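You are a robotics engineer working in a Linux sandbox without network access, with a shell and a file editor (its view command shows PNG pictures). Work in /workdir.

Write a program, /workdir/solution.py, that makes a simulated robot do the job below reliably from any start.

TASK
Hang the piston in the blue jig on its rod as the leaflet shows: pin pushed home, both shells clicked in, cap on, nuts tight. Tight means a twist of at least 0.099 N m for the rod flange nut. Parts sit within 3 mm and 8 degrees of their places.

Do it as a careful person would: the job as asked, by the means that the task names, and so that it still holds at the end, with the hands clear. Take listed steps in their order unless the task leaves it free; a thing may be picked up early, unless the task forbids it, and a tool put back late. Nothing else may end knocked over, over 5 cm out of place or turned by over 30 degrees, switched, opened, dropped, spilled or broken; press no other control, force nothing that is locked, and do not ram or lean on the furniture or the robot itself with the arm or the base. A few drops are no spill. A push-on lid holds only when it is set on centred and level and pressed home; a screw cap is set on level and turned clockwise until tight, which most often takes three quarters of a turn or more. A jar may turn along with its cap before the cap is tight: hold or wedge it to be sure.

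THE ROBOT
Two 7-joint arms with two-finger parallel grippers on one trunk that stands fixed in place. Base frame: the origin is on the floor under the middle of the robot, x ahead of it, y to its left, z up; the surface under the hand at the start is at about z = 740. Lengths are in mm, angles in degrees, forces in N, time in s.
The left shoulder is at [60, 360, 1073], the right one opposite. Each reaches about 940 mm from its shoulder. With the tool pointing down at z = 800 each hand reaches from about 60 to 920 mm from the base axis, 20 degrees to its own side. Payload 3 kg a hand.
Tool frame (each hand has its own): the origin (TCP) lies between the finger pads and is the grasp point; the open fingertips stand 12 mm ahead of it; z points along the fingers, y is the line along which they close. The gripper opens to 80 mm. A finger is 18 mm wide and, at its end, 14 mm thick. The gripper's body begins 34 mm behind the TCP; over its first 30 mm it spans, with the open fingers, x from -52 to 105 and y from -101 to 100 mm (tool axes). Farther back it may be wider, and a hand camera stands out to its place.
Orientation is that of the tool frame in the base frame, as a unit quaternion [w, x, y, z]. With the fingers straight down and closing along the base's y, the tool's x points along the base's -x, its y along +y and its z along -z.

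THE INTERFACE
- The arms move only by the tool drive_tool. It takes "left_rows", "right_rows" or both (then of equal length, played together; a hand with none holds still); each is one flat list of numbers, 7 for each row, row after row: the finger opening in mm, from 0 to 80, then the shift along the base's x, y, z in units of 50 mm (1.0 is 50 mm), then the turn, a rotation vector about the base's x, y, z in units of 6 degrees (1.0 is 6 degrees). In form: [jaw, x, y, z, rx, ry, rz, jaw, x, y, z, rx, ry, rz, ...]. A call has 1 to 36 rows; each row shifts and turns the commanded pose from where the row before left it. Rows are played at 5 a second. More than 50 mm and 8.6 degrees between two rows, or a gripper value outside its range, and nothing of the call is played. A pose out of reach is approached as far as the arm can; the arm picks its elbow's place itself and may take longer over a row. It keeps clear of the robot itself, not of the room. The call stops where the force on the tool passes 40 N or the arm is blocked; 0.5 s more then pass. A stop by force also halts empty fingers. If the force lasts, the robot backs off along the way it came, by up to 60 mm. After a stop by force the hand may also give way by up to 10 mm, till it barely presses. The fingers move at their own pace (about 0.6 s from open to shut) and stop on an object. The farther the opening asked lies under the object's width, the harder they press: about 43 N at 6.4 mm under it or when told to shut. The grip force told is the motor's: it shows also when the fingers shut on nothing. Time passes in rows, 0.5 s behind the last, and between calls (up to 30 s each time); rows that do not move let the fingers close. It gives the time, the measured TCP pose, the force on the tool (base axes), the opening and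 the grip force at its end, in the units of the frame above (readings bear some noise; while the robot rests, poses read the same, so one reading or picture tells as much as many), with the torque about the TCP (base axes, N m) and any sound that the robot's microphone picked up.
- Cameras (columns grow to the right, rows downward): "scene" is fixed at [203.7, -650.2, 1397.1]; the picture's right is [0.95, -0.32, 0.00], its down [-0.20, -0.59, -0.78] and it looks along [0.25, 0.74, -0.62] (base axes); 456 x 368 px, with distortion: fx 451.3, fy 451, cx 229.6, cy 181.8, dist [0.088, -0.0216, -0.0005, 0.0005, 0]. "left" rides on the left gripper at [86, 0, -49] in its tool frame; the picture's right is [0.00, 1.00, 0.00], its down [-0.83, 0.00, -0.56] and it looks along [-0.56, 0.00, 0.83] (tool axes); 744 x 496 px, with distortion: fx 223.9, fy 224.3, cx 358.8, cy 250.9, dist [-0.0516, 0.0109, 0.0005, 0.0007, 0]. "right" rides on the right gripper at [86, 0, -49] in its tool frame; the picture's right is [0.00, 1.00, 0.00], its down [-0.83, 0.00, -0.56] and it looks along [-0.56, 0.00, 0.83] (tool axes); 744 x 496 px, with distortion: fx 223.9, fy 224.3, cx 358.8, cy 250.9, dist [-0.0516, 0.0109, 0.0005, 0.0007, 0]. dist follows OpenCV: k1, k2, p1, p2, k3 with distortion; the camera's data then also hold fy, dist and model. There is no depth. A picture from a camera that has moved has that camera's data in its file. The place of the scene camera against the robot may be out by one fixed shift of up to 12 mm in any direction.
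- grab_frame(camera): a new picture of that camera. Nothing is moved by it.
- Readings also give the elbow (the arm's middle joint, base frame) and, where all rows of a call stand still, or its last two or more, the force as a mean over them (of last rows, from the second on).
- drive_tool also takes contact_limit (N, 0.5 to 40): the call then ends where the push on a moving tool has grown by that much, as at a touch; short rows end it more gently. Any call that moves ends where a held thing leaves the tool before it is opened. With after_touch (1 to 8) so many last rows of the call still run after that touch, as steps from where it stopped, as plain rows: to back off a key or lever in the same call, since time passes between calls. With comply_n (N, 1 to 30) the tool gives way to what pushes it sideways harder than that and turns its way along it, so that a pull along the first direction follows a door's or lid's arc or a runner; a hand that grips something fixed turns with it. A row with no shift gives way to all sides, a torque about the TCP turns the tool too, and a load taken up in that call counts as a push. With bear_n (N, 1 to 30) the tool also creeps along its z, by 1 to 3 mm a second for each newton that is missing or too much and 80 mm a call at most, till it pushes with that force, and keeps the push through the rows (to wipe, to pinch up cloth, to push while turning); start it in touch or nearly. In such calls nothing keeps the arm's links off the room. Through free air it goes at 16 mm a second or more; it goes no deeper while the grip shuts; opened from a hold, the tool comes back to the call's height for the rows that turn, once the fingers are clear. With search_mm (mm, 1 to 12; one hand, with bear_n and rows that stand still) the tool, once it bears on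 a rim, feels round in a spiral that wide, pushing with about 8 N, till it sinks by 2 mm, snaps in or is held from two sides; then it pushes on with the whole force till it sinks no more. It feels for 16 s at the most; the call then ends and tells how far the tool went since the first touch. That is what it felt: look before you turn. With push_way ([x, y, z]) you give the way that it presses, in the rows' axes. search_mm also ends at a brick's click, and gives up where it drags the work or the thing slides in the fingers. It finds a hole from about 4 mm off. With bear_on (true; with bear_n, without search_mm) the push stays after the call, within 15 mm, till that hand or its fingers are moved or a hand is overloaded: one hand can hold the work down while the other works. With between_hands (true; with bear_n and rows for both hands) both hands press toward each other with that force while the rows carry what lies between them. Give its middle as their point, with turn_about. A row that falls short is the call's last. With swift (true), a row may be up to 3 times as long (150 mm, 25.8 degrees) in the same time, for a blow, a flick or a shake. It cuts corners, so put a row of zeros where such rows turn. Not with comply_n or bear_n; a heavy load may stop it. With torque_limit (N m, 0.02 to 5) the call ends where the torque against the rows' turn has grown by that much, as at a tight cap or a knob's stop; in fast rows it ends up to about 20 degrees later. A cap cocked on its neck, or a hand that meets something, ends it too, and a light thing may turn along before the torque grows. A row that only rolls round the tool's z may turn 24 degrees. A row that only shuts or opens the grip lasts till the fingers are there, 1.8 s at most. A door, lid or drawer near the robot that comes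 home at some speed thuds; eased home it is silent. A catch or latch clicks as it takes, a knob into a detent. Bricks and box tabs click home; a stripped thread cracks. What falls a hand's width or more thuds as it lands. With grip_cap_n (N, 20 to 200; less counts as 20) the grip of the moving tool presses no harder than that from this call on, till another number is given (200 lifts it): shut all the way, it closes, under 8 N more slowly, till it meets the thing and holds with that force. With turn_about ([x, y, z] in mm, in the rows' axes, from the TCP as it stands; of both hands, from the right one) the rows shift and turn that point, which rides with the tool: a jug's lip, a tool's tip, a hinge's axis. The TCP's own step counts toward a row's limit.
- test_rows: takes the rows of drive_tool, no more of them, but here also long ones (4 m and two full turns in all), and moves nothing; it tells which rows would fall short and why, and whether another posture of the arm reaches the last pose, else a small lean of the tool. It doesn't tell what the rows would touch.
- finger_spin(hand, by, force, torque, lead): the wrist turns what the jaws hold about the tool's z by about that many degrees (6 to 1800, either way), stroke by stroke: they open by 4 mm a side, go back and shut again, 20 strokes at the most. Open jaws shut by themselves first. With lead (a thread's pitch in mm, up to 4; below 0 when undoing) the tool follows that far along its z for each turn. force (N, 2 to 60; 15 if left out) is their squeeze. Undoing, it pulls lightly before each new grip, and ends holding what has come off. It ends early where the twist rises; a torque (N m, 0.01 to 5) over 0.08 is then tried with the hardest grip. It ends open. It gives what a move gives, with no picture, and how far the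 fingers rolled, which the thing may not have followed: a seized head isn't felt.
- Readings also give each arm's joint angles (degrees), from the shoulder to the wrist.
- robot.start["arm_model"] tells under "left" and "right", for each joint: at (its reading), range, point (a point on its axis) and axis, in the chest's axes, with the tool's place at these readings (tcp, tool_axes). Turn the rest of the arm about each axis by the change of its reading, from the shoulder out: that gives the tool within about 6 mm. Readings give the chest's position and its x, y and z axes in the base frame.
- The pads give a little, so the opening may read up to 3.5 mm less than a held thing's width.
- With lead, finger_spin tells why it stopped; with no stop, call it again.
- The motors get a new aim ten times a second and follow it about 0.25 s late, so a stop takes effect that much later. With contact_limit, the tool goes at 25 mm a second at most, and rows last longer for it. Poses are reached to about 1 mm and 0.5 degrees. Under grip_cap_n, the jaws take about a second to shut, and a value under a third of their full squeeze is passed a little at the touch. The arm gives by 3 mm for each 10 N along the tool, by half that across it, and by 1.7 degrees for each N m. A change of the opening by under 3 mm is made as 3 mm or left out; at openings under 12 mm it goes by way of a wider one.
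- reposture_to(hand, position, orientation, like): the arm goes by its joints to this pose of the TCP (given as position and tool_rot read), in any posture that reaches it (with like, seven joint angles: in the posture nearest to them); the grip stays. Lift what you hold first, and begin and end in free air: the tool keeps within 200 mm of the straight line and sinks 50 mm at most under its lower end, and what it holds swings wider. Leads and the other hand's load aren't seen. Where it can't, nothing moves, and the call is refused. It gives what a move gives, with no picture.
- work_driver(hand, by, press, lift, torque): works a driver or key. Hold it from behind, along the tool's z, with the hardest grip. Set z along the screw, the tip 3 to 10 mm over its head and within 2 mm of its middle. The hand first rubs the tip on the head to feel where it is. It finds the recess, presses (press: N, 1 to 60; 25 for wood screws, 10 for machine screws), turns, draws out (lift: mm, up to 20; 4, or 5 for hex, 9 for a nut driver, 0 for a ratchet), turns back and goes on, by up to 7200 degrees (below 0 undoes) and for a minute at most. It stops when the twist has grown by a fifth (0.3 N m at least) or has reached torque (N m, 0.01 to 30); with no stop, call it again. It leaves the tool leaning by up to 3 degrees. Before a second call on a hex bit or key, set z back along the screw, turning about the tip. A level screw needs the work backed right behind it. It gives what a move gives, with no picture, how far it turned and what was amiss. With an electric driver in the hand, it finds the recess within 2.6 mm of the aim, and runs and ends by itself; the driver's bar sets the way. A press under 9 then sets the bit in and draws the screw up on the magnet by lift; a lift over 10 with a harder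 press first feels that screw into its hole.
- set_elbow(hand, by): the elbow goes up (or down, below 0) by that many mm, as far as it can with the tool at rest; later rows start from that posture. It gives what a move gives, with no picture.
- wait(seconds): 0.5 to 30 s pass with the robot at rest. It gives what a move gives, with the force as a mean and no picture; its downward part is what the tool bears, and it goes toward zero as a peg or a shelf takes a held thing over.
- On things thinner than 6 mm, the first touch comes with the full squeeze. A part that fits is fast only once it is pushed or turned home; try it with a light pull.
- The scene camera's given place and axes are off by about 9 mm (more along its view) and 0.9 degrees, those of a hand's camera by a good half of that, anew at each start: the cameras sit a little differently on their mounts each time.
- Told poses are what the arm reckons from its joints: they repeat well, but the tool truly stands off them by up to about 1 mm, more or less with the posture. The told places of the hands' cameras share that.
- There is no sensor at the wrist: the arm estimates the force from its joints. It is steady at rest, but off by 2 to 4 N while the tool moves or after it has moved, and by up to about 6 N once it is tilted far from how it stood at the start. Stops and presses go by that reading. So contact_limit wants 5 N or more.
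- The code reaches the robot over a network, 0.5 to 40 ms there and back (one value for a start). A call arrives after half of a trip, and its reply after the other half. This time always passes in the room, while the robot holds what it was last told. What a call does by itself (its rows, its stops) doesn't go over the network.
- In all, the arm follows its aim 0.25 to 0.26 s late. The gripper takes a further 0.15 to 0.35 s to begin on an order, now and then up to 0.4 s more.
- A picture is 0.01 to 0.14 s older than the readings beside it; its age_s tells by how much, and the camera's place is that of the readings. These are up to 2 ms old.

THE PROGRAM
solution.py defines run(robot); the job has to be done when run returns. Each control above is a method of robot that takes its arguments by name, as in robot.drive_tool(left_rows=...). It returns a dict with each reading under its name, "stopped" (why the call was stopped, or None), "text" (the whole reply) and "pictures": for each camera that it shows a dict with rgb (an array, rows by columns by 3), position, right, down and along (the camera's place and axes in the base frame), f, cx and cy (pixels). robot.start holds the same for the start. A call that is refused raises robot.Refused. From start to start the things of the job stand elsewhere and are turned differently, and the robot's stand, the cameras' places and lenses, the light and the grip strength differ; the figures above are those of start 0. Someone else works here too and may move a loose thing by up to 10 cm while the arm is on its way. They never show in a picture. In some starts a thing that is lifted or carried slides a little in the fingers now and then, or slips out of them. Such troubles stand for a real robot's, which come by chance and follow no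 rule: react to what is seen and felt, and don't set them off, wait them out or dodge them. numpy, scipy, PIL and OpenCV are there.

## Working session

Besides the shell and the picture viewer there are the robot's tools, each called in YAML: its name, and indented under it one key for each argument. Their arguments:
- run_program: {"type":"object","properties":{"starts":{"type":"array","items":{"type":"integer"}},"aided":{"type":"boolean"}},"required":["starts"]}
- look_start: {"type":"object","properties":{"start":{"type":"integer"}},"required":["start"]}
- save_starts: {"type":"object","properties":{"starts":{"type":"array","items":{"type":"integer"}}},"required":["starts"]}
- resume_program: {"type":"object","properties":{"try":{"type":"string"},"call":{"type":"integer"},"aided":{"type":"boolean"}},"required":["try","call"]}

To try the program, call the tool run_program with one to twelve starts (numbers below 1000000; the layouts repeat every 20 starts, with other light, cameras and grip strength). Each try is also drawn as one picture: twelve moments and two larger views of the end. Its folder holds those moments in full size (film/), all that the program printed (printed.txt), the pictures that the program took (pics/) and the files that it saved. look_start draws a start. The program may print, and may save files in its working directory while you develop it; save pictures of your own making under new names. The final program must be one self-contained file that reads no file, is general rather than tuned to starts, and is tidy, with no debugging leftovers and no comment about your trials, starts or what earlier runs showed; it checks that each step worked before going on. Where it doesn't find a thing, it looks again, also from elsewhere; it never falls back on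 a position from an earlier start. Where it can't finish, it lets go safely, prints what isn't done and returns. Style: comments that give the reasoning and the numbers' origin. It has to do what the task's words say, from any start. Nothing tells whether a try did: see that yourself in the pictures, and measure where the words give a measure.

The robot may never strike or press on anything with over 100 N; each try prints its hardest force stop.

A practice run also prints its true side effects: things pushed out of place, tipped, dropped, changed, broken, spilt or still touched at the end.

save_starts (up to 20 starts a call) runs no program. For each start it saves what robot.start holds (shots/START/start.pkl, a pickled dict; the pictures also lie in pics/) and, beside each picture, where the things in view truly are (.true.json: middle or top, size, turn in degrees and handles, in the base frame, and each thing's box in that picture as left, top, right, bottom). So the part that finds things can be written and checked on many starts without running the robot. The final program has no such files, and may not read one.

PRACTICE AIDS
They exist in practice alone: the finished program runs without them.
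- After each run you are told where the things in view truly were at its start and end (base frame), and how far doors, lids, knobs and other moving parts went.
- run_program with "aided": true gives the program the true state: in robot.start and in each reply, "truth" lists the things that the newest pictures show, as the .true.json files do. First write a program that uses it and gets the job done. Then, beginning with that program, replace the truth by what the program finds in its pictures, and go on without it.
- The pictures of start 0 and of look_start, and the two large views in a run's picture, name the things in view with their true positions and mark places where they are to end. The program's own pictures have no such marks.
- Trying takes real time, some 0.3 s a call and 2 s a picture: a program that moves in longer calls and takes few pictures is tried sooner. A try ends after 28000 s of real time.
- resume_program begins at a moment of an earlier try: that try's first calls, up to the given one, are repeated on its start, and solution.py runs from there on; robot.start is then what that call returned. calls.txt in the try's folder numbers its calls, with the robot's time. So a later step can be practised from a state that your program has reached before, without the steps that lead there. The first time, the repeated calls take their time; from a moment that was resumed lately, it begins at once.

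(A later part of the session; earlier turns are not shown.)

```bash
cd /workdir; cat src/h_hands.py
```

```text
# ---------------------------------------------------------------------------------------------
# Both arms among the things: getting about, looking, picking up and putting down
# ---------------------------------------------------------------------------------------------

UP = np.array([0, 0, STAND_OFF])
MARGIN = 18.0       # room kept on long moves, whose exact way is the robot's own choice

# The jaws may come at a hemmed-in part askew (degrees) and off centre (mm): as they close, they
# push it straight and into their middle.
SQUARE_ON = [(0, 0)]
ANY_WAY = list(product((0, -15, 15, -30, 30), (0, -14, 14, -28, 28)))

Option = namedtuple("Option", "cost arm index tool opened posture")
# What is still to pay from each way of lying; and, for each arm, from each grip by fitting the
# part or by putting it down. `ready` tells of a pose on the bench whether that is the goal.
Route = namedtuple("Route", "to_go finals after ready")


def with_camera_at(point, yaw, tilt):
    """The tool pose that puts the camera there, looking `tilt` more steeply than 56 degrees."""
    return pose(point) @ rz(yaw) @ ry(tilt) @ DOWN @ shift(-86, 0, 49)


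def raised(T, z):
    return shift(0, 0, max(z - T[2, 3], 0)) @ T


class Hands:
    def __init__(self, robot, scene):
        readings, self.sounds = dict(robot.start), []
        self.arms = [Arm(robot, side, readings, self.sounds) for side in ("left", "right")]
        self.scene = scene
        self.chosen, self.failed = None, []     # options that led to a setback are shunned

    # ----- choosing among tool poses -----

    def postures(self, chain, room, tools):
        """For each pose, a posture with room for the wrist, also as it backs off, and its strain."""
        easiest, reached = chain.reach(tools)
        postures, strain = easiest.copy(), np.full(len(tools), np.inf)
        # Another angle of the last joint swings the wrist round the tool, out of something's way.
        for swing in (0, 25, -25, 50, -50):
            i = np.flatnonzero(np.isfinite(reached) & np.isinf(strain))
            if len(i):
                back = tools[i] @ shift(0, 0, -STAND_OFF)
                q, free = chain.inverse(tools[i], easiest[i] + swing * np.eye(7)[6],
                                        15 * bool(swing), ease=False, joints=6)
                behind, backs = chain.inverse(back, q, 8, ease=False)
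                above, rises = chain.inverse(pose(UP) @ back, behind, 8, ease=False)
                free &= backs & rises & (chain.strain(q)[0] < UTMOST)
                for posture in (q, behind, above):
                    free &= room.for_balls(*chain.balls(posture)) > 10
                cost = (2 * chain.strain(q)[0] + chain.strain(above)[0]) / 3 + abs(swing) / 20
                postures[i], strain[i] = q, np.where(free, cost, np.inf)
        return postures, strain

    def efforts(self, arms, room, tools, shut, opened, way=UP):
        """For each arm, how hard it is to work at each pose (inf: impossible), and the postures.

        The hand needs room there, back along its z, along `way`, and up from the ends of both.
        """
        shut, opened = (np.broadcast_to(x, len(tools)) for x in (shut, opened))
        clear = np.where(hand_height(tools, opened) - room.floor >= TIGHTEST, FAR, 0)
        back = tools @ shift(0, 0, -STAND_OFF)
        tests = [(tools, STAND_OFF), (pose(way / 2) @ tools, 0)] + [
            (shift(0, 0, h) @ end, 0) for end in (pose(way) @ tools, back)
            for h in (0, 30, 60, 100, 150)]
        for poses, swept in tests:
            i = np.flatnonzero(clear >= TIGHTEST)
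            clear[i] = np.minimum(clear[i], room.for_hand(poses[i], shut[i], opened[i], swept))
        result = {}
        for arm in arms:
            cost, postures = np.full(len(tools), np.inf), np.zeros((len(tools), 7))
            # Far over on the other side an arm would meet the parked one.
            i = np.flatnonzero((clear >= TIGHTEST) & (arm.sign * tools[:, 1, 3] > -230))
            if len(i):
                postures[i], strain = self.postures(arm.chain, room, tools[i])
                cost[i] = strain + 5 * np.exp(-clear[i] / 5)
            for failure in self.failed:
                if failure.arm is arm:
                    cost += [3 * (np.max(gap(T, failure.tool)) < 10) for T in tools]
            result[arm] = cost, postures
        return result

    def easiest(self, room, tools, costs, shut, opened, way=UP):
        """The cheapest option, or None. `costs` has each pose's own cost for each arm."""
        shut, opened = (np.broadcast_to(x, len(tools)) for x in (shut, opened))
        costs = {arm: np.broadcast_to(cost, len(tools)) + 0.4 * arm.parked
                 for arm, cost in costs.items()}
        untried, best = np.min(list(costs.values()), 0), None
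        untried[hand_height(tools, opened) - room.floor < TIGHTEST] = np.inf
        while untried.min() + 1 < (best.cost if best else np.inf):
            i = np.flatnonzero(untried < untried.min() + 2)
            untried[i] = np.inf
            for arm, (effort, postures) in self.efforts(costs, room, tools[i], shut[i], opened[i],
                                                        way).items():
                total = effort + costs[arm][i]
                k = total.argmin()
                if total[k] < (best.cost if best else np.inf):
                    best = Option(total[k], arm, i[k], tools[i[k]], opened[i[k]], postures[k])
        return best

    def choose(self, purpose, *arguments):
        self.chosen = self.easiest(*arguments)
        if self.chosen is None:
            raise Setback(f"there is no room to {purpose}")
        return self.chosen

    # ----- getting about -----

    def rings(self, start, end):
        """Ways round the jig between two points, each by three more."""
        centre, line = self.scene.beside_jig(0, 0), np.linspace(start, end, 11)
        out, back = unit((line[[2, 8]] - centre) * (1, 1, 0))
        return [np.c_[(centre + radius * np.array([out, side * unit(out + back), back]))[:, :2],
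                      line[::5, 2]] for radius in (120, 160, 200, 240) for side in (1, -1)]

    def hop(self, arm, goal, posture):
        """Go straight if the goal is near, else up, across by the joints, and down again."""
        room, start, chain = self.scene.room(), arm.aim, arm.chain
        levels = np.arange(min(start[2, 3], goal[2, 3]), 1220, 25)
        ups, overs = (np.array([raised(T, z) for z in levels]) for T in (start, goal))
        q_ups, up = chain.inverse(ups, np.tile(arm.joints, (len(levels), 1)), 25, ease=False)
        q_overs, over = chain.inverse(overs, np.tile(posture, (len(levels), 1)), 25, ease=False)
        ends = arm.clearance(room, np.array([start, goal]))
        wrist = room.for_balls(*chain.balls(np.linspace(arm.joints, q_overs[0], 6)))
        if (np.abs(q_overs[0] - arm.joints).max() < 35 and wrist.min() > min(8, wrist[0] - 1)
                and arm.clearance(room, between(start, goal)) > min(8, ends - 1)):
            arm.glide(goal)
            return True

        def hazard(way):
            k, vias = way
            corners = np.vstack([ups[k, :3, 3], *vias, overs[k, :3, 3]])
            points = np.vstack(np.linspace(corners[:-1], corners[1:], 5))
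            return self.scene.risk(points) + (norm(np.diff(corners, axis=0)).sum()
                                              + 50 * k + 50 * len(vias)) / 15000

        ways = [(k, []) for k in np.flatnonzero(up & over)]
        if arm.part:    # is kept low where the bench ends, and rather taken round the jig than over
            ways = sorted(ways + [(k, ring) for k, _ in ways[:8]
                                  for ring in self.rings(ups[k, :3, 3], overs[k, :3, 3])], key=hazard)
        for k, vias in ways:
            knots = np.linspace(q_ups[k], q_overs[k], len(vias))
            if len(vias):
                tools = chain.forward(knots)[0]
                tools[:, :3, 3] = vias
                if arm.clearance(room, np.array([ups[k], *tools, overs[k]])) < MARGIN:
                    continue
                knots, there = chain.inverse(tools, knots, 25, ease=False)
                if not there.all():
                    continue
            knots = [q_ups[k], *knots, q_overs[k]]
            stops = np.array(knots[:1] + [q for a, b in zip(knots, knots[1:])
                                          for q in chain.course(a, b)[1:]])
            q = np.vstack([spaced(a, b, 4) for a, b in zip(stops, stops[1:])])
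            if (room.for_balls(*chain.balls(q)).min() > 10
                    and arm.clearance(room, chain.forward(q)[0]) > MARGIN):
                if ups[k][2, 3] > start[2, 3]:
                    arm.glide(ups[k])
                    if np.abs(arm.joints - q_ups[k]).max() > 15:    # it picked another elbow
                        return self.hop(arm, goal, posture)
                tools = [*chain.forward(stops)[0][1:-1], overs[k]]
                if not all(arm.swing(tool, q) for tool, q in zip(tools, stops[1:])):
                    # With its elbow swung far out the robot finds few ways by the joints.
                    arm.call("set_elbow", hand=arm.side, by=100)
                    return False
                if overs[k][2, 3] > goal[2, 3]:
                    arm.glide(goal)
                return True
        return False

    def travel(self, arm, goal, posture=None):
        """Bring the arm to a free pose; the other one makes way."""
        for other in self.arms:
            if other is not arm:
                self.park(other)
        self.move(arm, goal, posture)
        arm.parked = False

    def doorstep(self, arm, T, posture):
        """A pose and posture beside T from which the arm can rise over everything, or None."""
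        room, chain = self.scene.room(), arm.chain
        steps = np.array([shift(x, y, z) @ T for r in (70, 140) for z in (0, 40)
                          for x, y in circle(r, n=8)])
        tops = np.array([raised(step, room.floor + OVER_ALL) for step in steps])
        q, there = chain.inverse(steps, np.tile(posture, (len(steps), 1)), 25, ease=False)
        q_tops, rises = chain.inverse(tops, q, 25, ease=False)
        least = min(8, arm.clearance(room, T[None]) - 1)
        for k in np.argsort(chain.strain(q)[0] + chain.strain(q_tops)[0]):
            tools = np.vstack([between(T, steps[k]), between(steps[k], tops[k], 25)])
            if (there[k] and rises[k] and arm.clearance(room, tools) > least
                    and room.for_balls(*chain.balls(np.linspace(posture, q[k], 6))).min() > 8):
                return steps[k], q[k]
        return None

    def move(self, arm, goal, posture=None):
        """Hop there; else by way of a pose in the open, with a step aside at either end."""
        arm.parked = False
        if posture is None:
            posture = arm.chain.reach(goal[None])[0][0]
        if self.hop(arm, goal, posture):
            return
        neutral = shift(420, arm.sign * 200, 1080) @ DOWN
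        in_the_open = neutral, arm.chain.reach(neutral[None])[0][0]
        if not self.hop(arm, *in_the_open) and (out := self.doorstep(arm, arm.aim, arm.joints)):
            arm.glide(out[0])
            self.hop(arm, *in_the_open)
        if not self.hop(arm, goal, posture):
            door = self.doorstep(arm, goal, posture)
            if not (door and self.hop(arm, *door)):
                raise Setback(f"there is no clear way for the {arm.side} arm")
            arm.glide(goal)

    def spread(self, arm, opening):
        """Set the jaws of an empty hand; from higher up, if they would meet something here."""
        room, (shut, opened) = self.scene.room(), sorted((arm.width, opening))
        for _ in range(3):
            tool = arm.aim[None]
            if room.for_hand(tool, shut, opened)[0] < min(arm.clearance(room, tool) - 0.5, 8):
                arm.glide(pose(UP / 2) @ arm.aim)
        arm.set_jaw(opening)

    def park(self, arm):
        if not arm.parked:
            self.move(arm, shift(300, arm.sign * 660, 990) @ DOWN)
            arm.parked = True

    # ----- looking -----

    def inspect(self, arm, near, posture, point):
        """Come to the pose by way of two that see the point from beside and from straight above.

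        Returns the pictures from these poses, as far as there is room for them.
        """
        room, stops = self.scene.room(), []
        camera = near @ inv(arm.tool_in_camera)
        sides = [pose(point) @ rz(a) @ pose(-point) for a in (40, -40, 25, -25)]
        overs = [pose((point - camera[:3, 3]) * (share, share, 0)) for share in (1, 0.7)]
        slanted = angle(camera[:3, 3] - point, UP) > 25 and angle(camera[:3, 2], -UP) < 42
        for moves in [sides] + [overs] * (slanted and not arm.part):
            tools = np.array([shift(0, 0, h) @ move @ near for h in (10, 35, 70) for move in moves])
            q, there = arm.chain.inverse(tools, np.tile(posture, (len(tools), 1)), 25, ease=False)
            there &= room.for_balls(*arm.chain.balls(q)) > 10
            # With joints near their ends, or an elbow nearly straight, the arm would fall short.
            there &= (arm.chain.strain(q)[0] < UTMOST) & (q[:, 3] > 40)
            stops += islice((stop for stop in zip(tools[there], q[there]) if arm.clearance(
                room, between(pose(4 * UP) @ stop[0], stop[0], 25)) > 10), 1)
        views = []
        for stop in (*stops, (near, posture)):
            self.travel(arm, *stop)
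            views.append(arm.look())
        return views

    def survey(self):
        """Pictures of the whole work place, five with each hand, from over the tallest things."""
        views = []
        for arm, dy in zip(self.arms, (0, -60)):    # more of the parts lie to the right
            self.spread(arm, 80)
            for x, y, z, yaw, tilt in ((-110, 50, 280, 0, 20), (-110, 200, 280, 0, 20),
                                       (20, 210, 280, -60, 20), (20, 70, 290, -110, 25),
                                       (-20, 110, 280, -30, 0)):
                point = self.scene.beside_jig(x, arm.sign * y + dy, z)
                point[0] = min(point[0], 690)       # farther out the arm cannot rise from there
                self.travel(arm, with_camera_at(point, arm.sign * yaw, tilt))
                views.append(arm.look())
        return views

    def look_around(self, point):
        """Pictures of a place from three sides, as near as there is room for."""
        views = []
        for heading in (0, 75, -75):
            tools, costs = [], []
            # A far place can only be seen from a hand that leans out, and so at a slant.
            for off, tilt, distance in product((0, -25, 25), (25, 5, -8, -25), (190, 250, 320)):
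                aimed = with_camera_at(point, heading + off, tilt)
                along = aimed[:3, :3] @ (-0.56, 0, 0.83)
                tools.append(pose(-distance * along) @ aimed)
                costs.append(distance / 60 + abs(off) / 30 + max(-tilt, 0) / 8)
< truncated lines 282-300 >
...y = guess
                if merit := scene.locate(part, views, point, (half, half)):
                    finds[merit] = part.body
                part.body = None

        if part.lost_over_seat:
            look(np.r_[part.last[:2], part.seat.at(0)[2, 3]], 150)
        if part.last is not None:
            look(np.r_[part.last[:2], scene.floor + 10], 150)
        if max(finds) < SURE:
            scene.take_stock(self.survey())
            part.body, points = None, []
            for body in part.hunches:
                point = apply(body.T, part.solid.middle)
                if len(points) < 3 and all(norm(point - other) > 50 for other in points):
                    points.append(point)
                    look(point, 60, body)
        part.body = finds[max(finds)]
        if part.lost_over_seat and part.seat.hides:
            part.body = part.seat.landings(part)[0]
        if part.body is None:
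            scene.decoys.clear()
            raise Setback(f"the {part.name} was not found")

    def confirm(self, part, views):
        """Find the part again in near pictures; someone may have moved it by up to 100 mm."""
        body, locate = part.body, partial(self.scene.locate, part, views, part.middle)
        if not locate((25, 25)) and locate((130, 130)) < SURE:
            part.body = body
            self.scene.disbelieve(part)
            raise Setback(f"the {part.name} is no longer where it was seen")

    def check_grip(self, arm, views):
        """Fit the held part anew, and tell whether it is seen to hang in a way that the pads allow.

        Only a clearly better fit shows that it slid between them.
        """
        body, screens = arm.part.body, self.scene.bodies(arm.part.body)
        loose = Body(body.solid, body.T, SLID, pivot=body.pivot, held=True)
        slides = [(x, 0, z, 0, 0, 0) for r in (3.5, 7) for x, z in arc(r, 0, 135, 4)]
        slid = refit(loose, views, screens, [*slides, (0, 0, 0, 0, 10, 0), (0, 0, 0, 0, 20, 0)])
        stayed = refit(body, views, screens)
        if slid.score > max(stayed.score + (0.15 if slid.score > SURE else 0.25), DOUBTFUL):
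            arm.part.body = slid
        elif stayed.score > DOUBTFUL:
            arm.part.body = stayed
        return max(slid.score, stayed.score) > 0.8 * DOUBTFUL     # the fingers hide much of it

    # ----- picking up and putting down -----

    def best_grip(self, part, T, route, ways=SQUARE_ON, stay=None, room=None):
        """The cheapest way to take the part from the pose T; better still near the pose `stay`."""
        kind, room = part.kind, room or self.scene.room(part.body)
        itself = Room(-np.inf, [Body(part.solid, T)])
        skin = apply(T, part.solid.skin[::3])
        onward = {arm: np.minimum(route.finals[arm], route.after) for arm in self.arms}
        usable = np.isfinite(np.min(list(onward.values()), 0)) & kind.off_bench(
            shift(0, 0, -room.floor) @ T, kind.slack)
        choices = []
        for k, (askew, off) in product(np.flatnonzero(usable), ways):
            square = T @ kind.grips[k]
            tool = pose(square[:3, 3], rz(askew) @ square) @ shift(0, off, 0)
            opened = kind.width[k] + kind.slack[k] + 2 * abs(off) + abs(askew) / 3
            extra = 0
            if askew or off:
                pushed = apply(tool @ inv(square), skin)
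                # A shell's thin end would be pushed aside, or stay askew between the pads.
                if (kind is SHELL_KIND and kind.final[k] or opened > 80
                        or itself.for_hand(tool[None], opened, opened, STAND_OFF)[0] < 3
                        or room.tree.query(pushed, distance_upper_bound=3)[0].min() < 3):
                    continue
                extra = 3 + (abs(askew) + abs(off)) / 8
            choices.append((k, tool, opened, MOVE + kind.cost[k] + extra))
        if not choices:
            return None
        index, tools, opened, cost = map(np.array, zip(*choices))
        costs = {arm: cost + onward[arm][index] for arm in self.arms}
        if stay:
            costs[stay.arm] -= [1.5 * (np.max(gap(tool, stay.tool)) < 14) for tool in tools]
        option = self.easiest(room, tools, costs, kind.width[index], opened)
        return option and option._replace(index=index[option.index])

    def approach(self, part, route):
        """Stand off the part, ready to grip it, if there is room; near pictures may change that."""
        if self.best_grip(part, part.body.T, route, ANY_WAY) is None:
            self.confirm(part, self.look_around(part.middle))
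        before = None
        for _ in range(4):
            option = self.chosen = self.best_grip(part, part.body.T, route, ANY_WAY, before)
            if option is None:
                return None
            self.spread(option.arm, option.opened)
            if before and before.arm is option.arm and np.max(gap(option.tool, before.tool)) < 15:
                return option
            before, stand_off = option, option.tool @ shift(0, 0, -STAND_OFF)
            self.confirm(part, self.inspect(option.arm, stand_off, option.posture, part.middle))
        self.scene.disbelieve(part)
        raise Setback(f"the pictures of the {part.name} disagree")

    def drag(self, part, route):
        """Draw a part that cannot be gripped along the bench, under one open fingertip."""
        T, room = part.body.T, self.scene.room(part.body)
        skin = apply(T, part.solid.skin)
        # The finger has to bear over what the part stands on, or that would only rock.
        plan = (skin @ part.body.frame)[:, :2]
        foot = plan[skin[:, 2] < skin[:, 2].min() + 1]
        top = skin[((plan > foot.min(0) - 2) & (plan < foot.max(0) + 2)).all(1)]
        top, points = top[top[:, 2] > top[:, 2].max() - 1], []
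        while len(top):
            patch = norm(top - top[0]) < 16
            points.append(top[patch].mean(0))
            top = top[~patch]
        # A leaning finger bears with the lower edge of its tip, whose middle is 47 mm off the TCP.
        tools = np.array([pose(point) @ rz(yaw) @ ry(180 + lean)
                          @ shift(7 * np.sign(lean), side, -12.2 - 0.03 * abs(lean))
                          for point in points for yaw in range(0, 360, 20)
                          for lean in (0, -18, 18, 35) for side in (-47, 47)])
        costs = np.repeat(norm(np.array(points) - part.middle) / 20, len(tools) // len(points))
        least = min(room.tree.query(skin)[0].min(), 3) - 0.5

        def hardship(way):
            then, end = self.best_grip(part, pose(way) @ T, route), part.middle + way
            if then:
                return then.cost + norm(way) / 30
            return 300 + 200 * sum(norm(end - p) < 40 for p in part.hemmed_in) - room.tree.query(
                end + UP)[0]

        ways = [way for length in (60, 110) for way in np.c_[circle(length, n=16), np.zeros(16)]
                if self.scene.to_edge(part.middle + way) > 42
                and room.tree.query(skin + spaced(0 * way, way, 6)[:, None])[0].min() > least]
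        for way in sorted(ways, key=hardship):
            option = self.easiest(room, tools, dict.fromkeys(self.arms, costs), 80, 80, way)
            if option:
                break
        else:
            raise Setback(f"there is no room to take the {part.name}")
        self.chosen, arm, before = option, option.arm, part.middle
        part.hemmed_in.append(before)
        self.spread(arm, 80)
        stand_off = option.tool @ shift(0, 0, -STAND_OFF)
        self.confirm(part, self.inspect(arm, stand_off, option.posture, before))
        if norm(part.middle - before) < 6:
            goal = pose(part.middle - before) @ option.tool
            arm.way_out = stand_off
            # The arm gives by 3 mm for 10 N, so it is sent well under the part's top.
            if arm.creep(shift(0, 0, 3) @ goal) or arm.creep(shift(0, 0, -9) @ goal, step=1):
                part.lose(pose(way))
                arm.way_out = pose(way + UP) @ goal
                arm.line(pose(way) @ arm.aim, 5, bear_n=5, push_way=[0, 0, -1])
            arm.withdraw()

    def pick(self, part, option):
        arm, width = option.arm, part.kind.width[option.index]
        arm.way_out = option.tool @ shift(0, 0, -STAND_OFF)
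        arm.glide(arm.way_out)
        arm.creep(option.tool)
        part.body.score = 0.0       # should this grip fail, the part has to be found afresh
        if gap(arm.tool, option.tool)[0] > 3:
            raise Setback(f"the fingers met something on their way to the {part.name}")
        arm.set_jaw(0)
        # The pads give, so the opening may read up to 3.5 mm less than the part's width.
        if not max(width - 4, 0.4) < arm.width < width + 2.5:
            arm.set_jaw(option.opened)
            raise Setback(f"the fingers missed the {part.name}")
        # The closing pads have centred and squared the part; the rest of the miss stays.
        grip = part.kind.grips[option.index]
        miss = inv(arm.tool) @ part.body.T @ grip
        held = shift(miss[0, 3], 0, miss[2, 3]) @ ry(turn_of(miss)[1]) @ inv(grip)
        # How high and how level it lay is known better than where it lay along the pads.
        level = ry(np.degrees(np.arctan2(arm.tool[2, 0], arm.tool[2, 2])))
        prior = HELD if part.body.prior[2] < 1 else SLID
        part.body = Body(part.solid, held, prior, level, grip[:3, 3], held=True)
        arm.part, arm.grip, arm.held_width = part, grip, arm.width
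        arm.way_out = pose(UP) @ arm.aim
        arm.withdraw()

    def spots(self, part, near):
        """Free places on the bench, the roomy and near ones first."""
        grid = np.array([self.scene.beside_jig(x, y) for x in range(-170, 111, 20)
                         for y in range(-290, 216, 20)])
        points = self.scene.room().points
        free = cKDTree(points[:, :2]).query(grid[:, :2])[0]
        free -= part.solid.radius
        cost = norm((grid - near)[:, :2]) / 150 + 4 * np.exp(-free / 35)
        cost[free < 15] = np.inf
        while np.isfinite(cost.min()):
            spot = grid[cost.argmin()]
            cost[norm(grid - spot) < 55] = np.inf
            yield spot

    def peril(self, arm, room, goal, posture):
        """About the risk of carrying the held part there, as low as the turning hand allows."""
        tools = arm.chain.forward(np.linspace(arm.joints, posture, 9))[0]
        tools[:, :3, 3] = np.linspace(arm.aim[:3, 3], goal[:3, 3], 9)
        for _ in range(5):
            if arm.clearance(room, tools) > MARGIN:
                break
            tools[:, 2, 3] += 40
        return self.scene.risk(tools[:, :3, 3])

    def plan_drop(self, arm, route):
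        """Where and how to let the held part go, so that it can be taken well from there."""
        part, room, best = arm.part, self.scene.room(), None
        opened = arm.width + LET_GO
        ways = [(route.to_go[k] + cost, T @ twin, rest, height)
                for k, rest in enumerate(part.kind.rests) for T, height, cost in rest.drops
                for twin in part.kind.twins]
        over_bench = hand_height(np.array([way[1] for way in ways]) @ inv(part.body.T), opened)
        # A part that has slid in the fingers may have to be let go a little over the bench.
        lifts = np.maximum(TIGHTEST + 0.1 - over_bench, 0)
        costs = np.array([way[0] for way in ways]) + 4 * np.maximum(lifts - 2, 0)
        for way in np.argsort(costs)[:4]:
            _, T, rest, height = ways[way]
            for count, spot in enumerate(islice(self.spots(part, arm.tool[:3, 3]), 10)):
                if best and best[0] < costs[way] + 4 + 0.7 * count:
                    break
                places = np.array([pose(spot) @ rz(yaw) for yaw in range(0, 360, 20)])
                poses = places @ shift(0, 0, lifts[way]) @ T
                tools = poses @ inv(part.body.T)
                effort, postures = self.efforts([arm], room, tools, arm.width, opened)[arm]
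                for k in np.flatnonzero(np.isfinite(effort)):
                    effort[k] += 25 * self.peril(arm, room, pose(UP) @ tools[k], postures[k])
                for k in np.argsort(effort)[:min(5, np.isfinite(effort).sum())]:
                    lies = places[k] @ rest.T
                    then = None if route.ready(lies) else self.best_grip(part, lies, route)
                    total = effort[k] + 0.3 * count + costs[way] - ways[way][0] + (
                        0 if route.ready(lies) else then.cost if then else 100)
                    if not best or total < best[0]:
                        option = Option(total, arm, k, tools[k], opened, postures[k])
                        best = total, option, poses[k], part.lying(lies, rest.prior), height
        if not best:
            raise Setback(f"there is no room to put the {part.name} down")
        return best[1:]

    def put_down(self, arm):
        part = arm.part
        self.chosen, drop, lying, height = self.plan_drop(arm, part.route)
        self.travel(arm, pose(UP) @ self.chosen.tool, self.chosen.posture)
        self.check_grip(arm, [arm.look()])
        goal = drop @ inv(part.body.T)
        arm.way_out = pose(UP) @ goal
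        arm.glide(pose(UP * 0.6) @ goal)
        # A part that is to stand on the bench is taken 4 mm on, slowly, till it is felt to.
        if not arm.creep(shift(0, 0, 0 if height else 4) @ goal) and not height:
            arm.creep(shift(0, 0, -4) @ goal, step=1)
        self.let_go(arm, lying)

    def let_go(self, arm, body):
        arm.part.body, arm.part = body, None
        arm.set_jaw(arm.width + LET_GO)
        arm.way_out = arm.aim @ shift(0, 0, -STAND_OFF)
        arm.withdraw()

    def fetch(self, part, route, done):
        """Shift and turn the part till `done` says so, or an arm holds it by a grip to fit it."""
        part.route = route
        for _ in range(8):
            if part.body is None:
                self.find(part)
            if done():
                return None
            option = self.approach(part, route)
            if done():
                return None
            if option is None:
                self.drag(part, route)
                continue
            self.pick(part, option)
            if route.finals[option.arm][option.index] < route.after[option.index]:
                return option.arm
            self.put_down(option.arm)
        raise Setback(f"the {part.name} would not lie as it should")

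    def lay_out(self, part, to_go, after, ready):
        """Shift and turn the part till `ready` holds of its pose on the bench."""
        never = dict.fromkeys(self.arms, np.full(len(after), np.inf))
        self.fetch(part, Route(to_go, never, after, ready), lambda: ready(part.body.T))

    def recover(self):
        """Get the hands free and empty, should a setback have left them otherwise."""
        for arm in self.arms:
            arm.withdraw()
            if arm.part:
                self.put_down(arm)
```

```bash
cd /workdir; cat src/i_job.py
```

```text
# ---------------------------------------------------------------------------------------------
# The job
# ---------------------------------------------------------------------------------------------

TRIES = 12          # for each step
PITCH = 1.25        # of the studs' M8 thread
THREAD = 7.0        # a nut slips over the stud's end till it is this far over the cap
TORQUE = 0.125      # N m: a quarter over the 0.099 asked for, as the wrist's reading is rough
BIG_END = shift(0, 0, ROD_LENGTH)
HOLLOW = 11.2       # this deep in a shell, the corners of shut fingertips are 4 mm over it
# The holes take a miss of about 0.6 mm. They are felt for on a golden spiral, out to 3.2 mm.
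SPIRAL = np.vstack([arc(0.5 * np.sqrt(k), 137.5 * k, 0, 1) for k in range(1, 42)])


class Seat:
    """A part's place: its pose T in the frame of a host, and the way out of it from there.

    Along that way the part meets a rim at `rim` if it is off centre; it is fed in down to
    `stop`, and is in from `enough`. From the rim it is tried again at the shifts `tries`. Once
    it is let go it lies in one of the poses `lies` (from its place), most likely the first. In a
    seat that `hides` it, it is hard to see but can be felt.
    """

    def __init__(self, host, T, rim, stop, enough, way=(0, 0, 1), tries=SPIRAL,
                 lies=(np.eye(4),), hides=False):
        self.host, self.T, self.rim, self.stop, self.enough = host, T, rim, stop, enough
        self.own_way, self.free = np.array(way, float), rim + 12
        self.lies, self.hides = lies, hides
        across = np.eye(3)[self.own_way == 0]
        self.tries = np.vstack([(0, 0), *tries]) @ across

    @property
    def way(self):
        return (self.host.T @ self.T)[:3, :3] @ self.own_way

    def at(self, distance):
        return pose(self.way * distance) @ self.host.T @ self.T

    def landings(self, part):
        return [Body(part.solid, self.at(0) @ T, SEATED, self.at(0)) for T in self.lies]

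    def holds(self, part):
        if part.body is None or part.body.held:
            return False
        off = inv(self.at(0)) @ part.body.T
        out = off[:3, 3] @ self.own_way
        tilt = min(angle(off[:3, :3] @ twin[:3, :3] @ self.own_way, self.own_way)
                   for twin in part.kind.twins)
        return norm(off[:3, 3] - out * self.own_way) < 4 and out < self.enough + 2 and tilt < 15


class Job:
    def __init__(self, robot):
        self.rod, self.cap = Part("rod", ROD_KIND), Part("cap", CAP_KIND)
        self.pin = Part("pin", PIN_KIND)
        self.copper = Part("copper shell", SHELL_KIND, copper=True)
        self.silver = Part("silver shell", SHELL_KIND, copper=False)
        self.nuts = [Part("first nut", NUT_KIND), Part("second nut", NUT_KIND)]
        # Large parts are looked for first, since their edges would mislead the search for small.
        self.scene = Scene([self.rod, self.cap, self.pin, self.copper, self.silver, *self.nuts])
        self.hands = Hands(robot, self.scene)
        self.rolled = dict.fromkeys(self.nuts, 0.0)     # how far each nut has been turned
        self.steps = [
            ("find the jig and the parts", self.look_over),
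            ("move the parts that lie close to the jig", self.make_room),
            ("stand the rod in the piston", self.fit_rod),
            ("push the pin home", self.fit_pin),
            ("click the copper shell into the rod", self.fit_copper),
            ("click the silver shell into the cap", self.fit_silver),
            ("put the cap on", self.fit_cap),
            ("tighten the first nut", partial(self.fit_nut, self.nuts[0], -STUD_Y)),
            ("turn the piston square again", self.square_up),
            ("tighten the second nut", partial(self.fit_nut, self.nuts[1], STUD_Y)),
            ("turn the piston square again", self.square_up),
            ("take the hands clear", self.stand_back),
        ]

    def run(self):
        for k, (_, step) in enumerate(self.steps):
            if not self.attempt(step):
                self.attempt(self.stand_back)
                print("Not done:", "; ".join(name for name, _ in self.steps[k:-1]) or "hands clear")
                return
        print("Done: pin home, both shells clicked in, cap on, both nuts tight.")

    def attempt(self, step, tries=None):
        hands = self.hands
        hands.chosen, hands.failed = None, []
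        hands.sounds.clear()
        for _ in range(tries or TRIES):
            try:
                hands.recover()
                step()
                return True
            except Setback as setback:
                print(f"Setback: {setback}")
                if hands.chosen:
                    hands.failed.append(hands.chosen)
        return False

    # ----- what all parts have in common -----

    def route_to(self, part, seat):
        """What it costs to reach the seat with each grip and arm, and so from each way of lying."""
        kind, finals, lowest = part.kind, {}, max(seat.stop, 0)
        i = np.flatnonzero(kind.final)
        efforts = self.hands.efforts(self.hands.arms, self.scene.room(part.body),
                                     seat.at(lowest) @ kind.grips[i], kind.width[i],
                                     kind.width[i] + LET_GO, seat.way * (seat.free - lowest))
        for arm, (effort, _) in efforts.items():
            costs = np.full(len(kind.grips), np.inf)
            costs[i] = effort
            finals[arm] = kind.any_twin(costs)
        to_go, after = kind.route(np.min(list(finals.values()), 0))
        if not np.isfinite(to_go).any():
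            self.hands.failed.clear()
            raise Setback(f"there is no room to fit the {part.name}")
        return Route(to_go, finals, after, lambda T: False)

    def sight(self, host, views):
        """Fit the host anew, from the posture in which the hand will work on it."""
        loose, screens = host is self.cap.body, self.scene.bodies(host)
        if host.solid is PISTON:    # little of it shows behind the hand, so the jig has to help
            jig, bore = self.scene.fixed["jig"], (0, 0, BORE_HEIGHT)
            both = Body(JIG.joined(PISTON, bore), jig.T, (1, 1, 0.3, 0.01, 0.01, 0.3))
            host.T = pose(apply(refit(both, views, self.scene.bodies(host, jig)).T, bore), host.T)
        found = refit(host, views, screens, NUDGES[:3] * loose)
        if found.score < SURE:      # between the posts the work can turn by 5 degrees either way
            turned = refit(host, views, screens, [(0, 0, 0, 0, 0, a) for a in (5, 10)])
            if turned.score > min(found.score + 0.1, SURE):
                found = turned
        if found.score > DOUBTFUL:
            host.T = found.T
        elif loose:
            self.cap.lose()
            raise Setback("the cap is not where it was left")
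        elif found.score < DOUBTFUL / 2:
            raise Setback("the work does not stand in the jig as it did")

    def bring(self, part, seat):
        """Bring the part into its seat. Returns the arm that holds it (None if it lay there)."""
        hands = self.hands
        part.seat = seat
        if seat.holds(part):
            return None
        arm = hands.fetch(part, self.route_to(part, seat), lambda: seat.holds(part))
        if arm is None:
            return None
        twins, lowest = part.kind.twins, max(seat.stop, 0)
        option = hands.choose(f"fit the {part.name}", self.scene.room(),
                              seat.at(lowest) @ twins @ arm.grip, {arm: 0}, arm.width,
                              arm.width + LET_GO, seat.way * (seat.free - lowest))

        def tool_at(distance):
            return seat.at(distance) @ twins[option.index] @ inv(part.body.T)

        def is_in():
            return (arm.tool[:3, 3] - tool_at(0)[:3, 3]) @ seat.way < seat.enough

        views = hands.inspect(arm, tool_at(seat.free), option.posture, seat.at(seat.rim)[:3, 3])
        if not hands.check_grip(arm, views):
            raise Setback(f"the {part.name} hangs askew in the fingers")
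        self.sight(seat.host, views)
        arm.way_out = tool_at(seat.free)
        arm.glide(arm.way_out)
        for aside in seat.tries @ seat.at(0)[:3, :3].T:
            arm.creep(pose(aside) @ tool_at(seat.rim + 3))
            # The arm stops 0.25 s late: slowly over the rim, lest the part turn in the fingers.
            if not arm.creep(pose(aside) @ tool_at(max(seat.rim - 9, seat.stop)), 6, step=0.7):
                arm.creep(pose(aside) @ tool_at(seat.stop), step=2.5)
            if is_in():
                return arm
        raise Setback(f"the {part.name} would not go in")

    def place(self, part, seat):
        """Bring the part into its seat and leave it there."""
        arm = self.bring(part, seat)
        if arm:
            self.hands.let_go(arm, seat.landings(part)[0])
        return arm

    def bear_on(self, purpose, host, tools, opening, way, without=None):
        """Bring an empty hand, seeing the host on the way, to `way` off one of these tool poses.

        The poses are in the host's frame. Returns the arm, that pose in the base frame, and the
        pictures.
        """
        option = self.hands.choose(purpose, self.scene.room(without), host.T @ np.array(tools),
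                                   dict.fromkeys(self.hands.arms, 0), opening, opening, way)
        arm = option.arm
        self.hands.spread(arm, opening)
        views = self.hands.inspect(arm, pose(way) @ option.tool, option.posture, option.tool[:3, 3])
        self.sight(host, views)
        goal = host.T @ tools[option.index]
        arm.way_out = pose(way) @ goal
        arm.glide(arm.way_out)
        return arm, goal, views

    # ----- the steps -----

    def look_over(self):
        scene, hands = self.scene, self.hands
        for arm in hands.arms:
            arm.glide(raised(arm.aim, scene.floor + 70))
            arm.set_jaw(80)
            arm.mount.T = mount_from_pads(arm.look())
        for arm, y in zip(hands.arms * 2, (80, -80, 280, -280)):
            hands.travel(arm, with_camera_at((520, y, 1170), 0, 20))
            if scene.find_jig(arm.look()):
                views = hands.survey()
                if scene.calibrate(views):
                    scene.take_stock(views)
                    return
        raise Setback("the jig was not found")

    def make_room(self):
        """Move the parts that the standing rod would hem in, while they can still be reached."""
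        scene, hands = self.scene, self.hands
        work = Body(ROD.joined(CAP, BIG_END[:3, 3]), scene.fixed["piston"].T)
        later = Room(scene.floor, [work, *scene.fixed.values()])

        def move(part):
            finals = np.where(part.kind.final, 0, np.inf)
            to_go, after = part.kind.route(finals)
            route = Route(to_go, dict.fromkeys(hands.arms, finals), after, None)
            hands.lay_out(part, to_go, after,
                          lambda T: hands.best_grip(part, T, route, ANY_WAY, room=later))

        for part in scene.loose:
            if part.body and part is not self.rod:
                # A part that stays where it is gets another chance when its turn comes.
                self.attempt(partial(move, part), tries=3)

    def fit_rod(self):
        # The small end comes to stand on the piston's floor, its bore 0.5 mm under the piston's.
        piston = self.scene.fixed["piston"]
        # Between the bosses it has only 0.4 mm of play either way, so the tries lie close.
        tries = [(side * x, 0) for x in np.arange(0.35, 4, 0.35) for side in (1, -1)]
        arm = self.place(self.rod, Seat(piston, shift(0, 0, -0.5), rim=29, stop=-4, enough=2.5,
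                                        tries=tries))
        rod = Body(ROD, piston.T, (1, 1, 0.3, 0.3, 0.3, 2), piston.T, BIG_END[:3, 3])
        if arm:
            rod = refit(rod, [arm.look()], self.scene.bodies(self.rod.body))
            if rod.score < DOUBTFUL:
                self.rod.lose()
                raise Setback("the rod does not stand in the piston")
        self.scene.loose.remove(self.rod)
        self.scene.fixed["rod"] = rod

    def fit_pin(self):
        # The fingers can carry the pin to 21 mm from home, where it is well into the small end.
        piston = self.scene.fixed["piston"]
        seat = Seat(piston, np.eye(4), rim=58, stop=21, enough=25, way=(-1, 0, 0),
                    lies=[shift(-out, 0, 0) for out in (21, 28, 35, 42)])
        self.place(self.pin, seat)
        # Home is 2 mm inside the boss. The edge of one finger's tip fits into the bore.
        opening, short = 28, 5
        tools = [shift(-PIN_LENGTH / 2 - short, 0, 0) @ ry(lean) @ TIP_EDGE
                 @ shift(0, side * (opening / 2 + 6.5), 0)
                 for lean in (153, 148) for side in (1, -1)]
        arm, goal, _ = self.bear_on("push the pin", piston, tools, opening, seat.way * 35,
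                                    self.pin.body)
        for force in (12, 25):
            arm.creep(pose(-seat.way * (short + 6)) @ goal, force, step=2)
            left = (arm.tool[:3, 3] - goal[:3, 3]) @ seat.way + short
            if left < 1.5:
                break
        arm.withdraw()
        if left > 2.5:
            raise Setback("the pin sticks")
        self.scene.loose.remove(self.pin)

    def press_tools(self, T):
        """Shut fingertips in a shell's hollow: upright, or tilted to pass under the studs."""
        tools = [DOWN @ shift(0, 0, -12.2)] + [
            shift(2, 0, 0) @ ry(-130) @ TIP_EDGE @ rz(camera) for camera in (0, 180)]
        return np.array([T @ shift(0, 0, -HOLLOW) @ rz(side) @ tool
                         for side in (0, 180) for tool in tools])

    def shell_seat(self, host, T, rim):
        # The shell is let go 7.3 mm high, with the fingertips 1 mm over the joint face.
        lies = [shift(x, 0, 1) @ rx(roll) for x in (0, 4, -4) for roll in (0, 22, -22, 45, -45)]
        return Seat(host, T, rim, stop=SHELL_OVERLAP + 1.8, enough=11.5, tries=circle(1.5, n=4),
                    lies=lies, hides=True)

    def clicked(self):
        return any("snap" in sound for sound in self.hands.sounds)

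    def press(self, shell, seat, forces):
        arm, goal, views = self.bear_on(f"press the {shell.name}", seat.host,
                                        self.press_tools(seat.T), 0, UP, shell.body)
        # A shell that lies rolled or askew jams. So the fingertips, spread to cover both its ends,
        # first feel whether one stands over the joint face; the pictures then tell which.
        arm.set_jaw(19)
        arm.creep(shift(0, 0, HOLLOW + 1) @ goal, 6, step=1.5)
        if arm.tool[2, 3] - goal[2, 3] > HOLLOW + 4:
            rolled = [body for body, T in zip(seat.landings(shell), seat.lies) if T[2, 2] < 1]
            screens = self.scene.bodies(shell.body)
            shell.body = max((settle(body, views, screens) for body in rolled),
                             key=lambda body: body.score)
        else:
            shell.body = seat.landings(shell)[0]
            arm.glide(shift(0, 0, HOLLOW + 6) @ goal)
            arm.set_jaw(0)
            for force in forces:
                if not self.clicked():
                    arm.creep(shift(0, 0, -22) @ goal, force, step=2)
        arm.withdraw()

    def line_up(self, shell, seat):
        """Shut the pads on the faces of the bore, which pushes back a shell that stands out."""
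        tools = [seat.T @ twin @ grip.T for twin in HALF_TURN
                 for grip in grips((0, 18, -3), "x", [180, 210, 240, 255, 270], 7, 22)]
        arm, goal, _ = self.bear_on(f"line the {shell.name} up", seat.host, tools, 54, UP,
                                    shell.body)
        if not arm.creep(goal):
            arm.set_jaw(0)
            arm.set_jaw(34)
        arm.withdraw()

    def click_in(self, shell, seat):
        if not self.clicked():
            self.place(shell, seat)
            self.press(shell, seat, (12, 22, 30))
        if not self.clicked():
            self.line_up(shell, seat)
            self.press(shell, seat, (12, 24, 30, 36))
        if not self.clicked():
            if seat.holds(shell):
                shell.lose()
            raise Setback(f"the {shell.name} did not click")
        self.scene.loose.remove(shell)

    def fit_copper(self):
        rod = self.scene.fixed["rod"]
        self.click_in(self.copper, self.shell_seat(rod, BIG_END, rim=STUD_LENGTH + 10))
        rod.solid = rod.solid.joined(SHELL, BIG_END[:3, 3])

    def fit_silver(self):
        cap, hands = self.cap, self.hands

        def ready(T):
            """The cap lies bore up on the bench, with room to lay the shell in and to press it."""
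            if T[2, 2] > -0.995 or T[2, 3] > self.scene.floor + CAP_HEIGHT + 2:
                return False
            room = self.scene.room(cap.body, self.silver.body)
            laying = shift(0, 0, SHELL_OVERLAP + 2) @ T @ rx(180) @ SHELL_KIND.grips[:4]
            options = [hands.easiest(room, tools, dict.fromkeys(hands.arms, 0), 0, 30)
                       for tools in (laying, self.press_tools(T @ rx(180)))]
            return all(option and option.cost < 4.5 for option in options)

        hands.lay_out(cap, *CAP_KIND.route(np.inf, home=BORE_UP), ready)
        self.click_in(self.silver, self.shell_seat(cap.body, rx(180), rim=SADDLE))
        cap.solid = cap.body.solid = CAP.joined(shell_solid(-1))

    def fit_cap(self):
        rod = self.scene.fixed["rod"]
        self.place(self.cap, Seat(rod, BIG_END, rim=STUD_LENGTH, stop=-4, enough=2.5))
        self.scene.loose.remove(self.cap)
        rod.solid = rod.solid.joined(self.cap.solid, BIG_END[:3, 3])

    def fit_nut(self, nut, y):
        rod = self.scene.fixed["rod"]
        T = BIG_END @ shift(0, y, CAP_HEIGHT)
        seat = Seat(rod, T, rim=STUD_LENGTH - CAP_HEIGHT, stop=3, enough=8.8,
                    lies=[shift(0, 0, z) for z in (THREAD, THREAD / 2, 0)], hides=True)
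        tools = T @ NUT_KIND.grips[NUT_KIND.final]

        def height():
            """The tool's height over its last place: 1 mm more, to keep the tips off the cap."""
            return shift(0, 0, max(THREAD - self.rolled[nut] * PITCH / 360, 1))

        arm = self.bring(nut, seat)
        if arm:
            self.rolled[nut], nut.body, arm.part = 0.0, seat.landings(nut)[0], None
        else:
            arm, goal, _ = self.bear_on("turn the nut", rod, height() @ tools, 24, UP / 2, nut.body)
            arm.creep(goal)
        # The tool does not follow the thread well by itself, so it is set lower between turns.
        for _ in range(8):
            stopped = arm.call("finger_spin", hand=arm.side, by=600, torque=TORQUE, lead=PITCH)
            self.rolled[nut] += arm.readings.pop("fingers rolled", 0)
            arm.aim, arm.jaw = arm.tool, arm.width
            gone = arm.width < 18       # the jaws end 8 mm wider than what they held
            if stopped or gone:
                break
            arm.creep(shift(0, 0, (rod.T @ height() @ tools[0] - arm.aim)[2, 3]) @ arm.aim)
        arm.set_jaw(24)
        arm.way_out = pose(UP) @ arm.aim
        arm.withdraw()
        if gone or not stopped:
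            nut.lose()
        # A twist that rises before four fifths of the thread are run down is not the seat's.
        if gone or "torque asked for" not in stopped or self.rolled[nut] < 0.8 * THREAD / PITCH * 360:
            raise Setback(f"the {nut.name} is not tight ({stopped[:80]})")
        self.scene.loose.remove(nut)
        rod.solid = rod.solid.joined(NUT, T[:3, 3])

    def square_up(self):
        """Tightening turns the work till the rod meets the posts. Flat pads turn it back."""
        rod, jig = self.scene.fixed["rod"], self.scene.fixed["jig"]
        tools = [BIG_END @ shift(0, 0, CAP_HEIGHT + 3) @ rz(side) @ DOWN for side in (90, -90)]
        arm, goal, _ = self.bear_on("turn the piston back", rod, tools, 40, UP)
        back = rz(-turn_of(inv(jig.T) @ rod.T)[2])
        goal = pose(goal[:3, 3], back @ goal)
        if arm.creep(goal):
            raise Setback("the fingers met the cap")
        arm.set_jaw(0)
        arm.set_jaw(40)
        arm.withdraw()
        rod.T = rod.T @ back

    def stand_back(self):
        for arm in self.hands.arms:
            self.hands.park(arm)


def run(robot):
    Job(robot).run()
```

```bash
cd /workdir; sed -n 275,305p src/h_hands.py; cat dev/two.sh; cat dev/t_lean.py; cat dev/t_one.py; cat dev/ed.py
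```

```text
            tools, costs = [], []
            # A far place can only be seen from a hand that leans out, and so at a slant.
            for off, tilt, distance in product((0, -25, 25), (25, 5, -8, -25), (190, 250, 320)):
                aimed = with_camera_at(point, heading + off, tilt)
                along = aimed[:3, :3] @ (-0.56, 0, 0.83)
                tools.append(pose(-distance * along) @ aimed)
                costs.append(distance / 60 + abs(off) / 30 + max(-tilt, 0) / 8)
            option = self.easiest(self.scene.room(), np.array(tools),
                                  dict.fromkeys(self.arms, costs), 80, 80)
            if option:
                self.spread(option.arm, 80)
                self.travel(option.arm, option.tool, option.posture)
                views.append(option.arm.look())
        return views

    def find(self, part):
        """Look for a lost part: in its seat, where it was lost, and all over the work place.

        From afar a small part shows faintly and other things may pass for it. So the likeliest
        places are seen from near, till one find is sure; else the best of them is taken.
        """
        scene, finds = self.scene, {0.0: None}

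        def look(point, half, guess=None):
            if max(finds) < SURE and (views := self.look_around(point)):
                part.body = guess
                if merit := scene.locate(part, views, point, (half, half)):
                    finds[merit] = part.body
                part.body = None

        if part.lost_over_seat:
#!/bin/bash
cd /workdir; export OMP_NUM_THREADS=1
timeout 560 python3 dev/$1 0 "${@:2}" > /tmp/a0.txt 2>&1 & timeout 560 python3 dev/$1 1 "${@:2}" > /tmp/a1.txt 2>&1; wait; sort /tmp/a0.txt /tmp/a1.txt
# t_lean.py part: locate on the stored snapshots in which the part truly leans
__name__='x'; exec(open('/workdir/dev/t_loc.py').read())
if os.path.exists('/workdir/dev/lean.pkl'): L=pickle.load(open('/workdir/dev/lean.pkl','rb'))
else:
  L=[]
  for f in sorted(glob.glob('/workdir/runs/0[2-9]*/s*_loc_*.pkl')):
    d=pickle.load(open(f,'rb')); r=f.split('/')[-2]; tag=f.split('/')[-1][1:-4]; name=tag[8:].replace('_',' ')
    if 'nut' in name: continue
    tr=[t for n in d['views'] for t in pickle.load(open(f'/workdir/runs/{r}/v{n:03d}.pkl','rb'))['truth'] if t['name'].endswith(NAMES[name])]
    if not tr: continue
    t=tr[-1]
    if min(abs(t['tilt']-a) for a in (0,11,90,180))>3 and t['centre'][2]<790:
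        cam=pickle.load(open(f"/workdir/runs/{r}/v{d['views'][-1]:03d}.pkl",'rb'))['tool'][:3,3]
        if len(d['views'])>3 or norm(cam-t['centre'])<200: L.append((r,tag,name,t['centre'],t['tilt'],len(d['views'])))
  seen={}; M=[]
  for x in L:
    k=(x[0],x[2],x[4],x[5]>3); seen[k]=seen.get(k,0)+1
    if seen[k]<=(1 if x[5]>3 else 2+3*(x[0]=='039_start66')): M.append(x)
  L=M; pickle.dump(L,open('/workdir/dev/lean.pkl','wb')); print(len(L)); sys.exit()
for r,tag,name,c,tilt,n in L[int(sys.argv[1])::2]:
    vs,bs,os_=rsnap(r,tag); sc,part=scene_of(os_,name); c=np.array(c,float)
    if n==10 and tag<'02' and 'piston' in sc.fixed:
        M={}
        for v in vs: v.mount=M.setdefault(v.side,v.mount)
        sc.calibrate(vs)
    t0=time.process_time(); ok=sc.locate(part,vs,c+(3,-3,0),(25,25) if n<4 else (60,60)); mid=(part.solid.skin.min(0)+part.solid.skin.max(0))/2
    print(r[:3]+':'+r[9:],tag[:3],name[:3],n,'t%d'%tilt,('e%.1f dt%.0f %.2f'%(norm(c-apply(part.body.T,mid)),abs(angle(part.body.T[:3,2 if name!='pin' else 0],(0,0,1))-tilt),part.body.score)) if ok else 'NONE','%.0fs'%(time.process_time()-t0),flush=True)
__name__='x'; exec(open('/workdir/dev/t_loc.py').read())
for r,tag,name in [('031_start32','013_loc_copper','copper shell'),('039_start66','013_loc_silver','silver shell'),('037_start52','013_loc_rod','copper shell'),('036_start46','013_loc_silver','silver shell'),('039_start66','070_loc_silver','silver shell'),('033_start26','013_loc_silver','silver shell')][int(sys.argv[1])::2]:
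    vs,bs,os_=rsnap(r,tag); sc,part=scene_of(os_,name); M={}
    if tag<'02':
      for v in vs: v.mount=M.setdefault(v.side,v.mount)
      sc.calibrate(vs)
    c=np.array([t['centre'] for v in vs for t in v.truth if t['name'].endswith(NAMES[name])][0]); t0=time.process_time()
    m=sc.locate(part,vs,sc.beside_jig(-20,-50),(260,360))
    print(r,tag,'merit %.2f'%m,'err %.1f'%norm(part.middle-c) if m else '',[(round(float(norm(apply(b.T,part.solid.middle)-c))),round(b.score,2)) for b in part.hunches[:7]],'%.0fs'%(time.process_time()-t0),flush=True)
import glob
def _f(k): return '/workdir/'+k if '/' in k else glob.glob('/workdir/src/%s_*.py'%k)[0]
def rep(k,old,new):
    f=_f(k); s=open(f).read(); assert s.count(old)==1,(s.count(old),old[:80]); open(f,'w').write(s.replace(old,new))
def between_(k,a,b,new):
    "replace from a (inclusive) up to b (exclusive)"
    f=_f(k); s=open(f).read(); assert s.count(a)==1,(s.count(a),a); i=s.index(a); j=s.index(b,i) if b else len(s); open(f,'w').write(s[:i]+new+s[j:])
```

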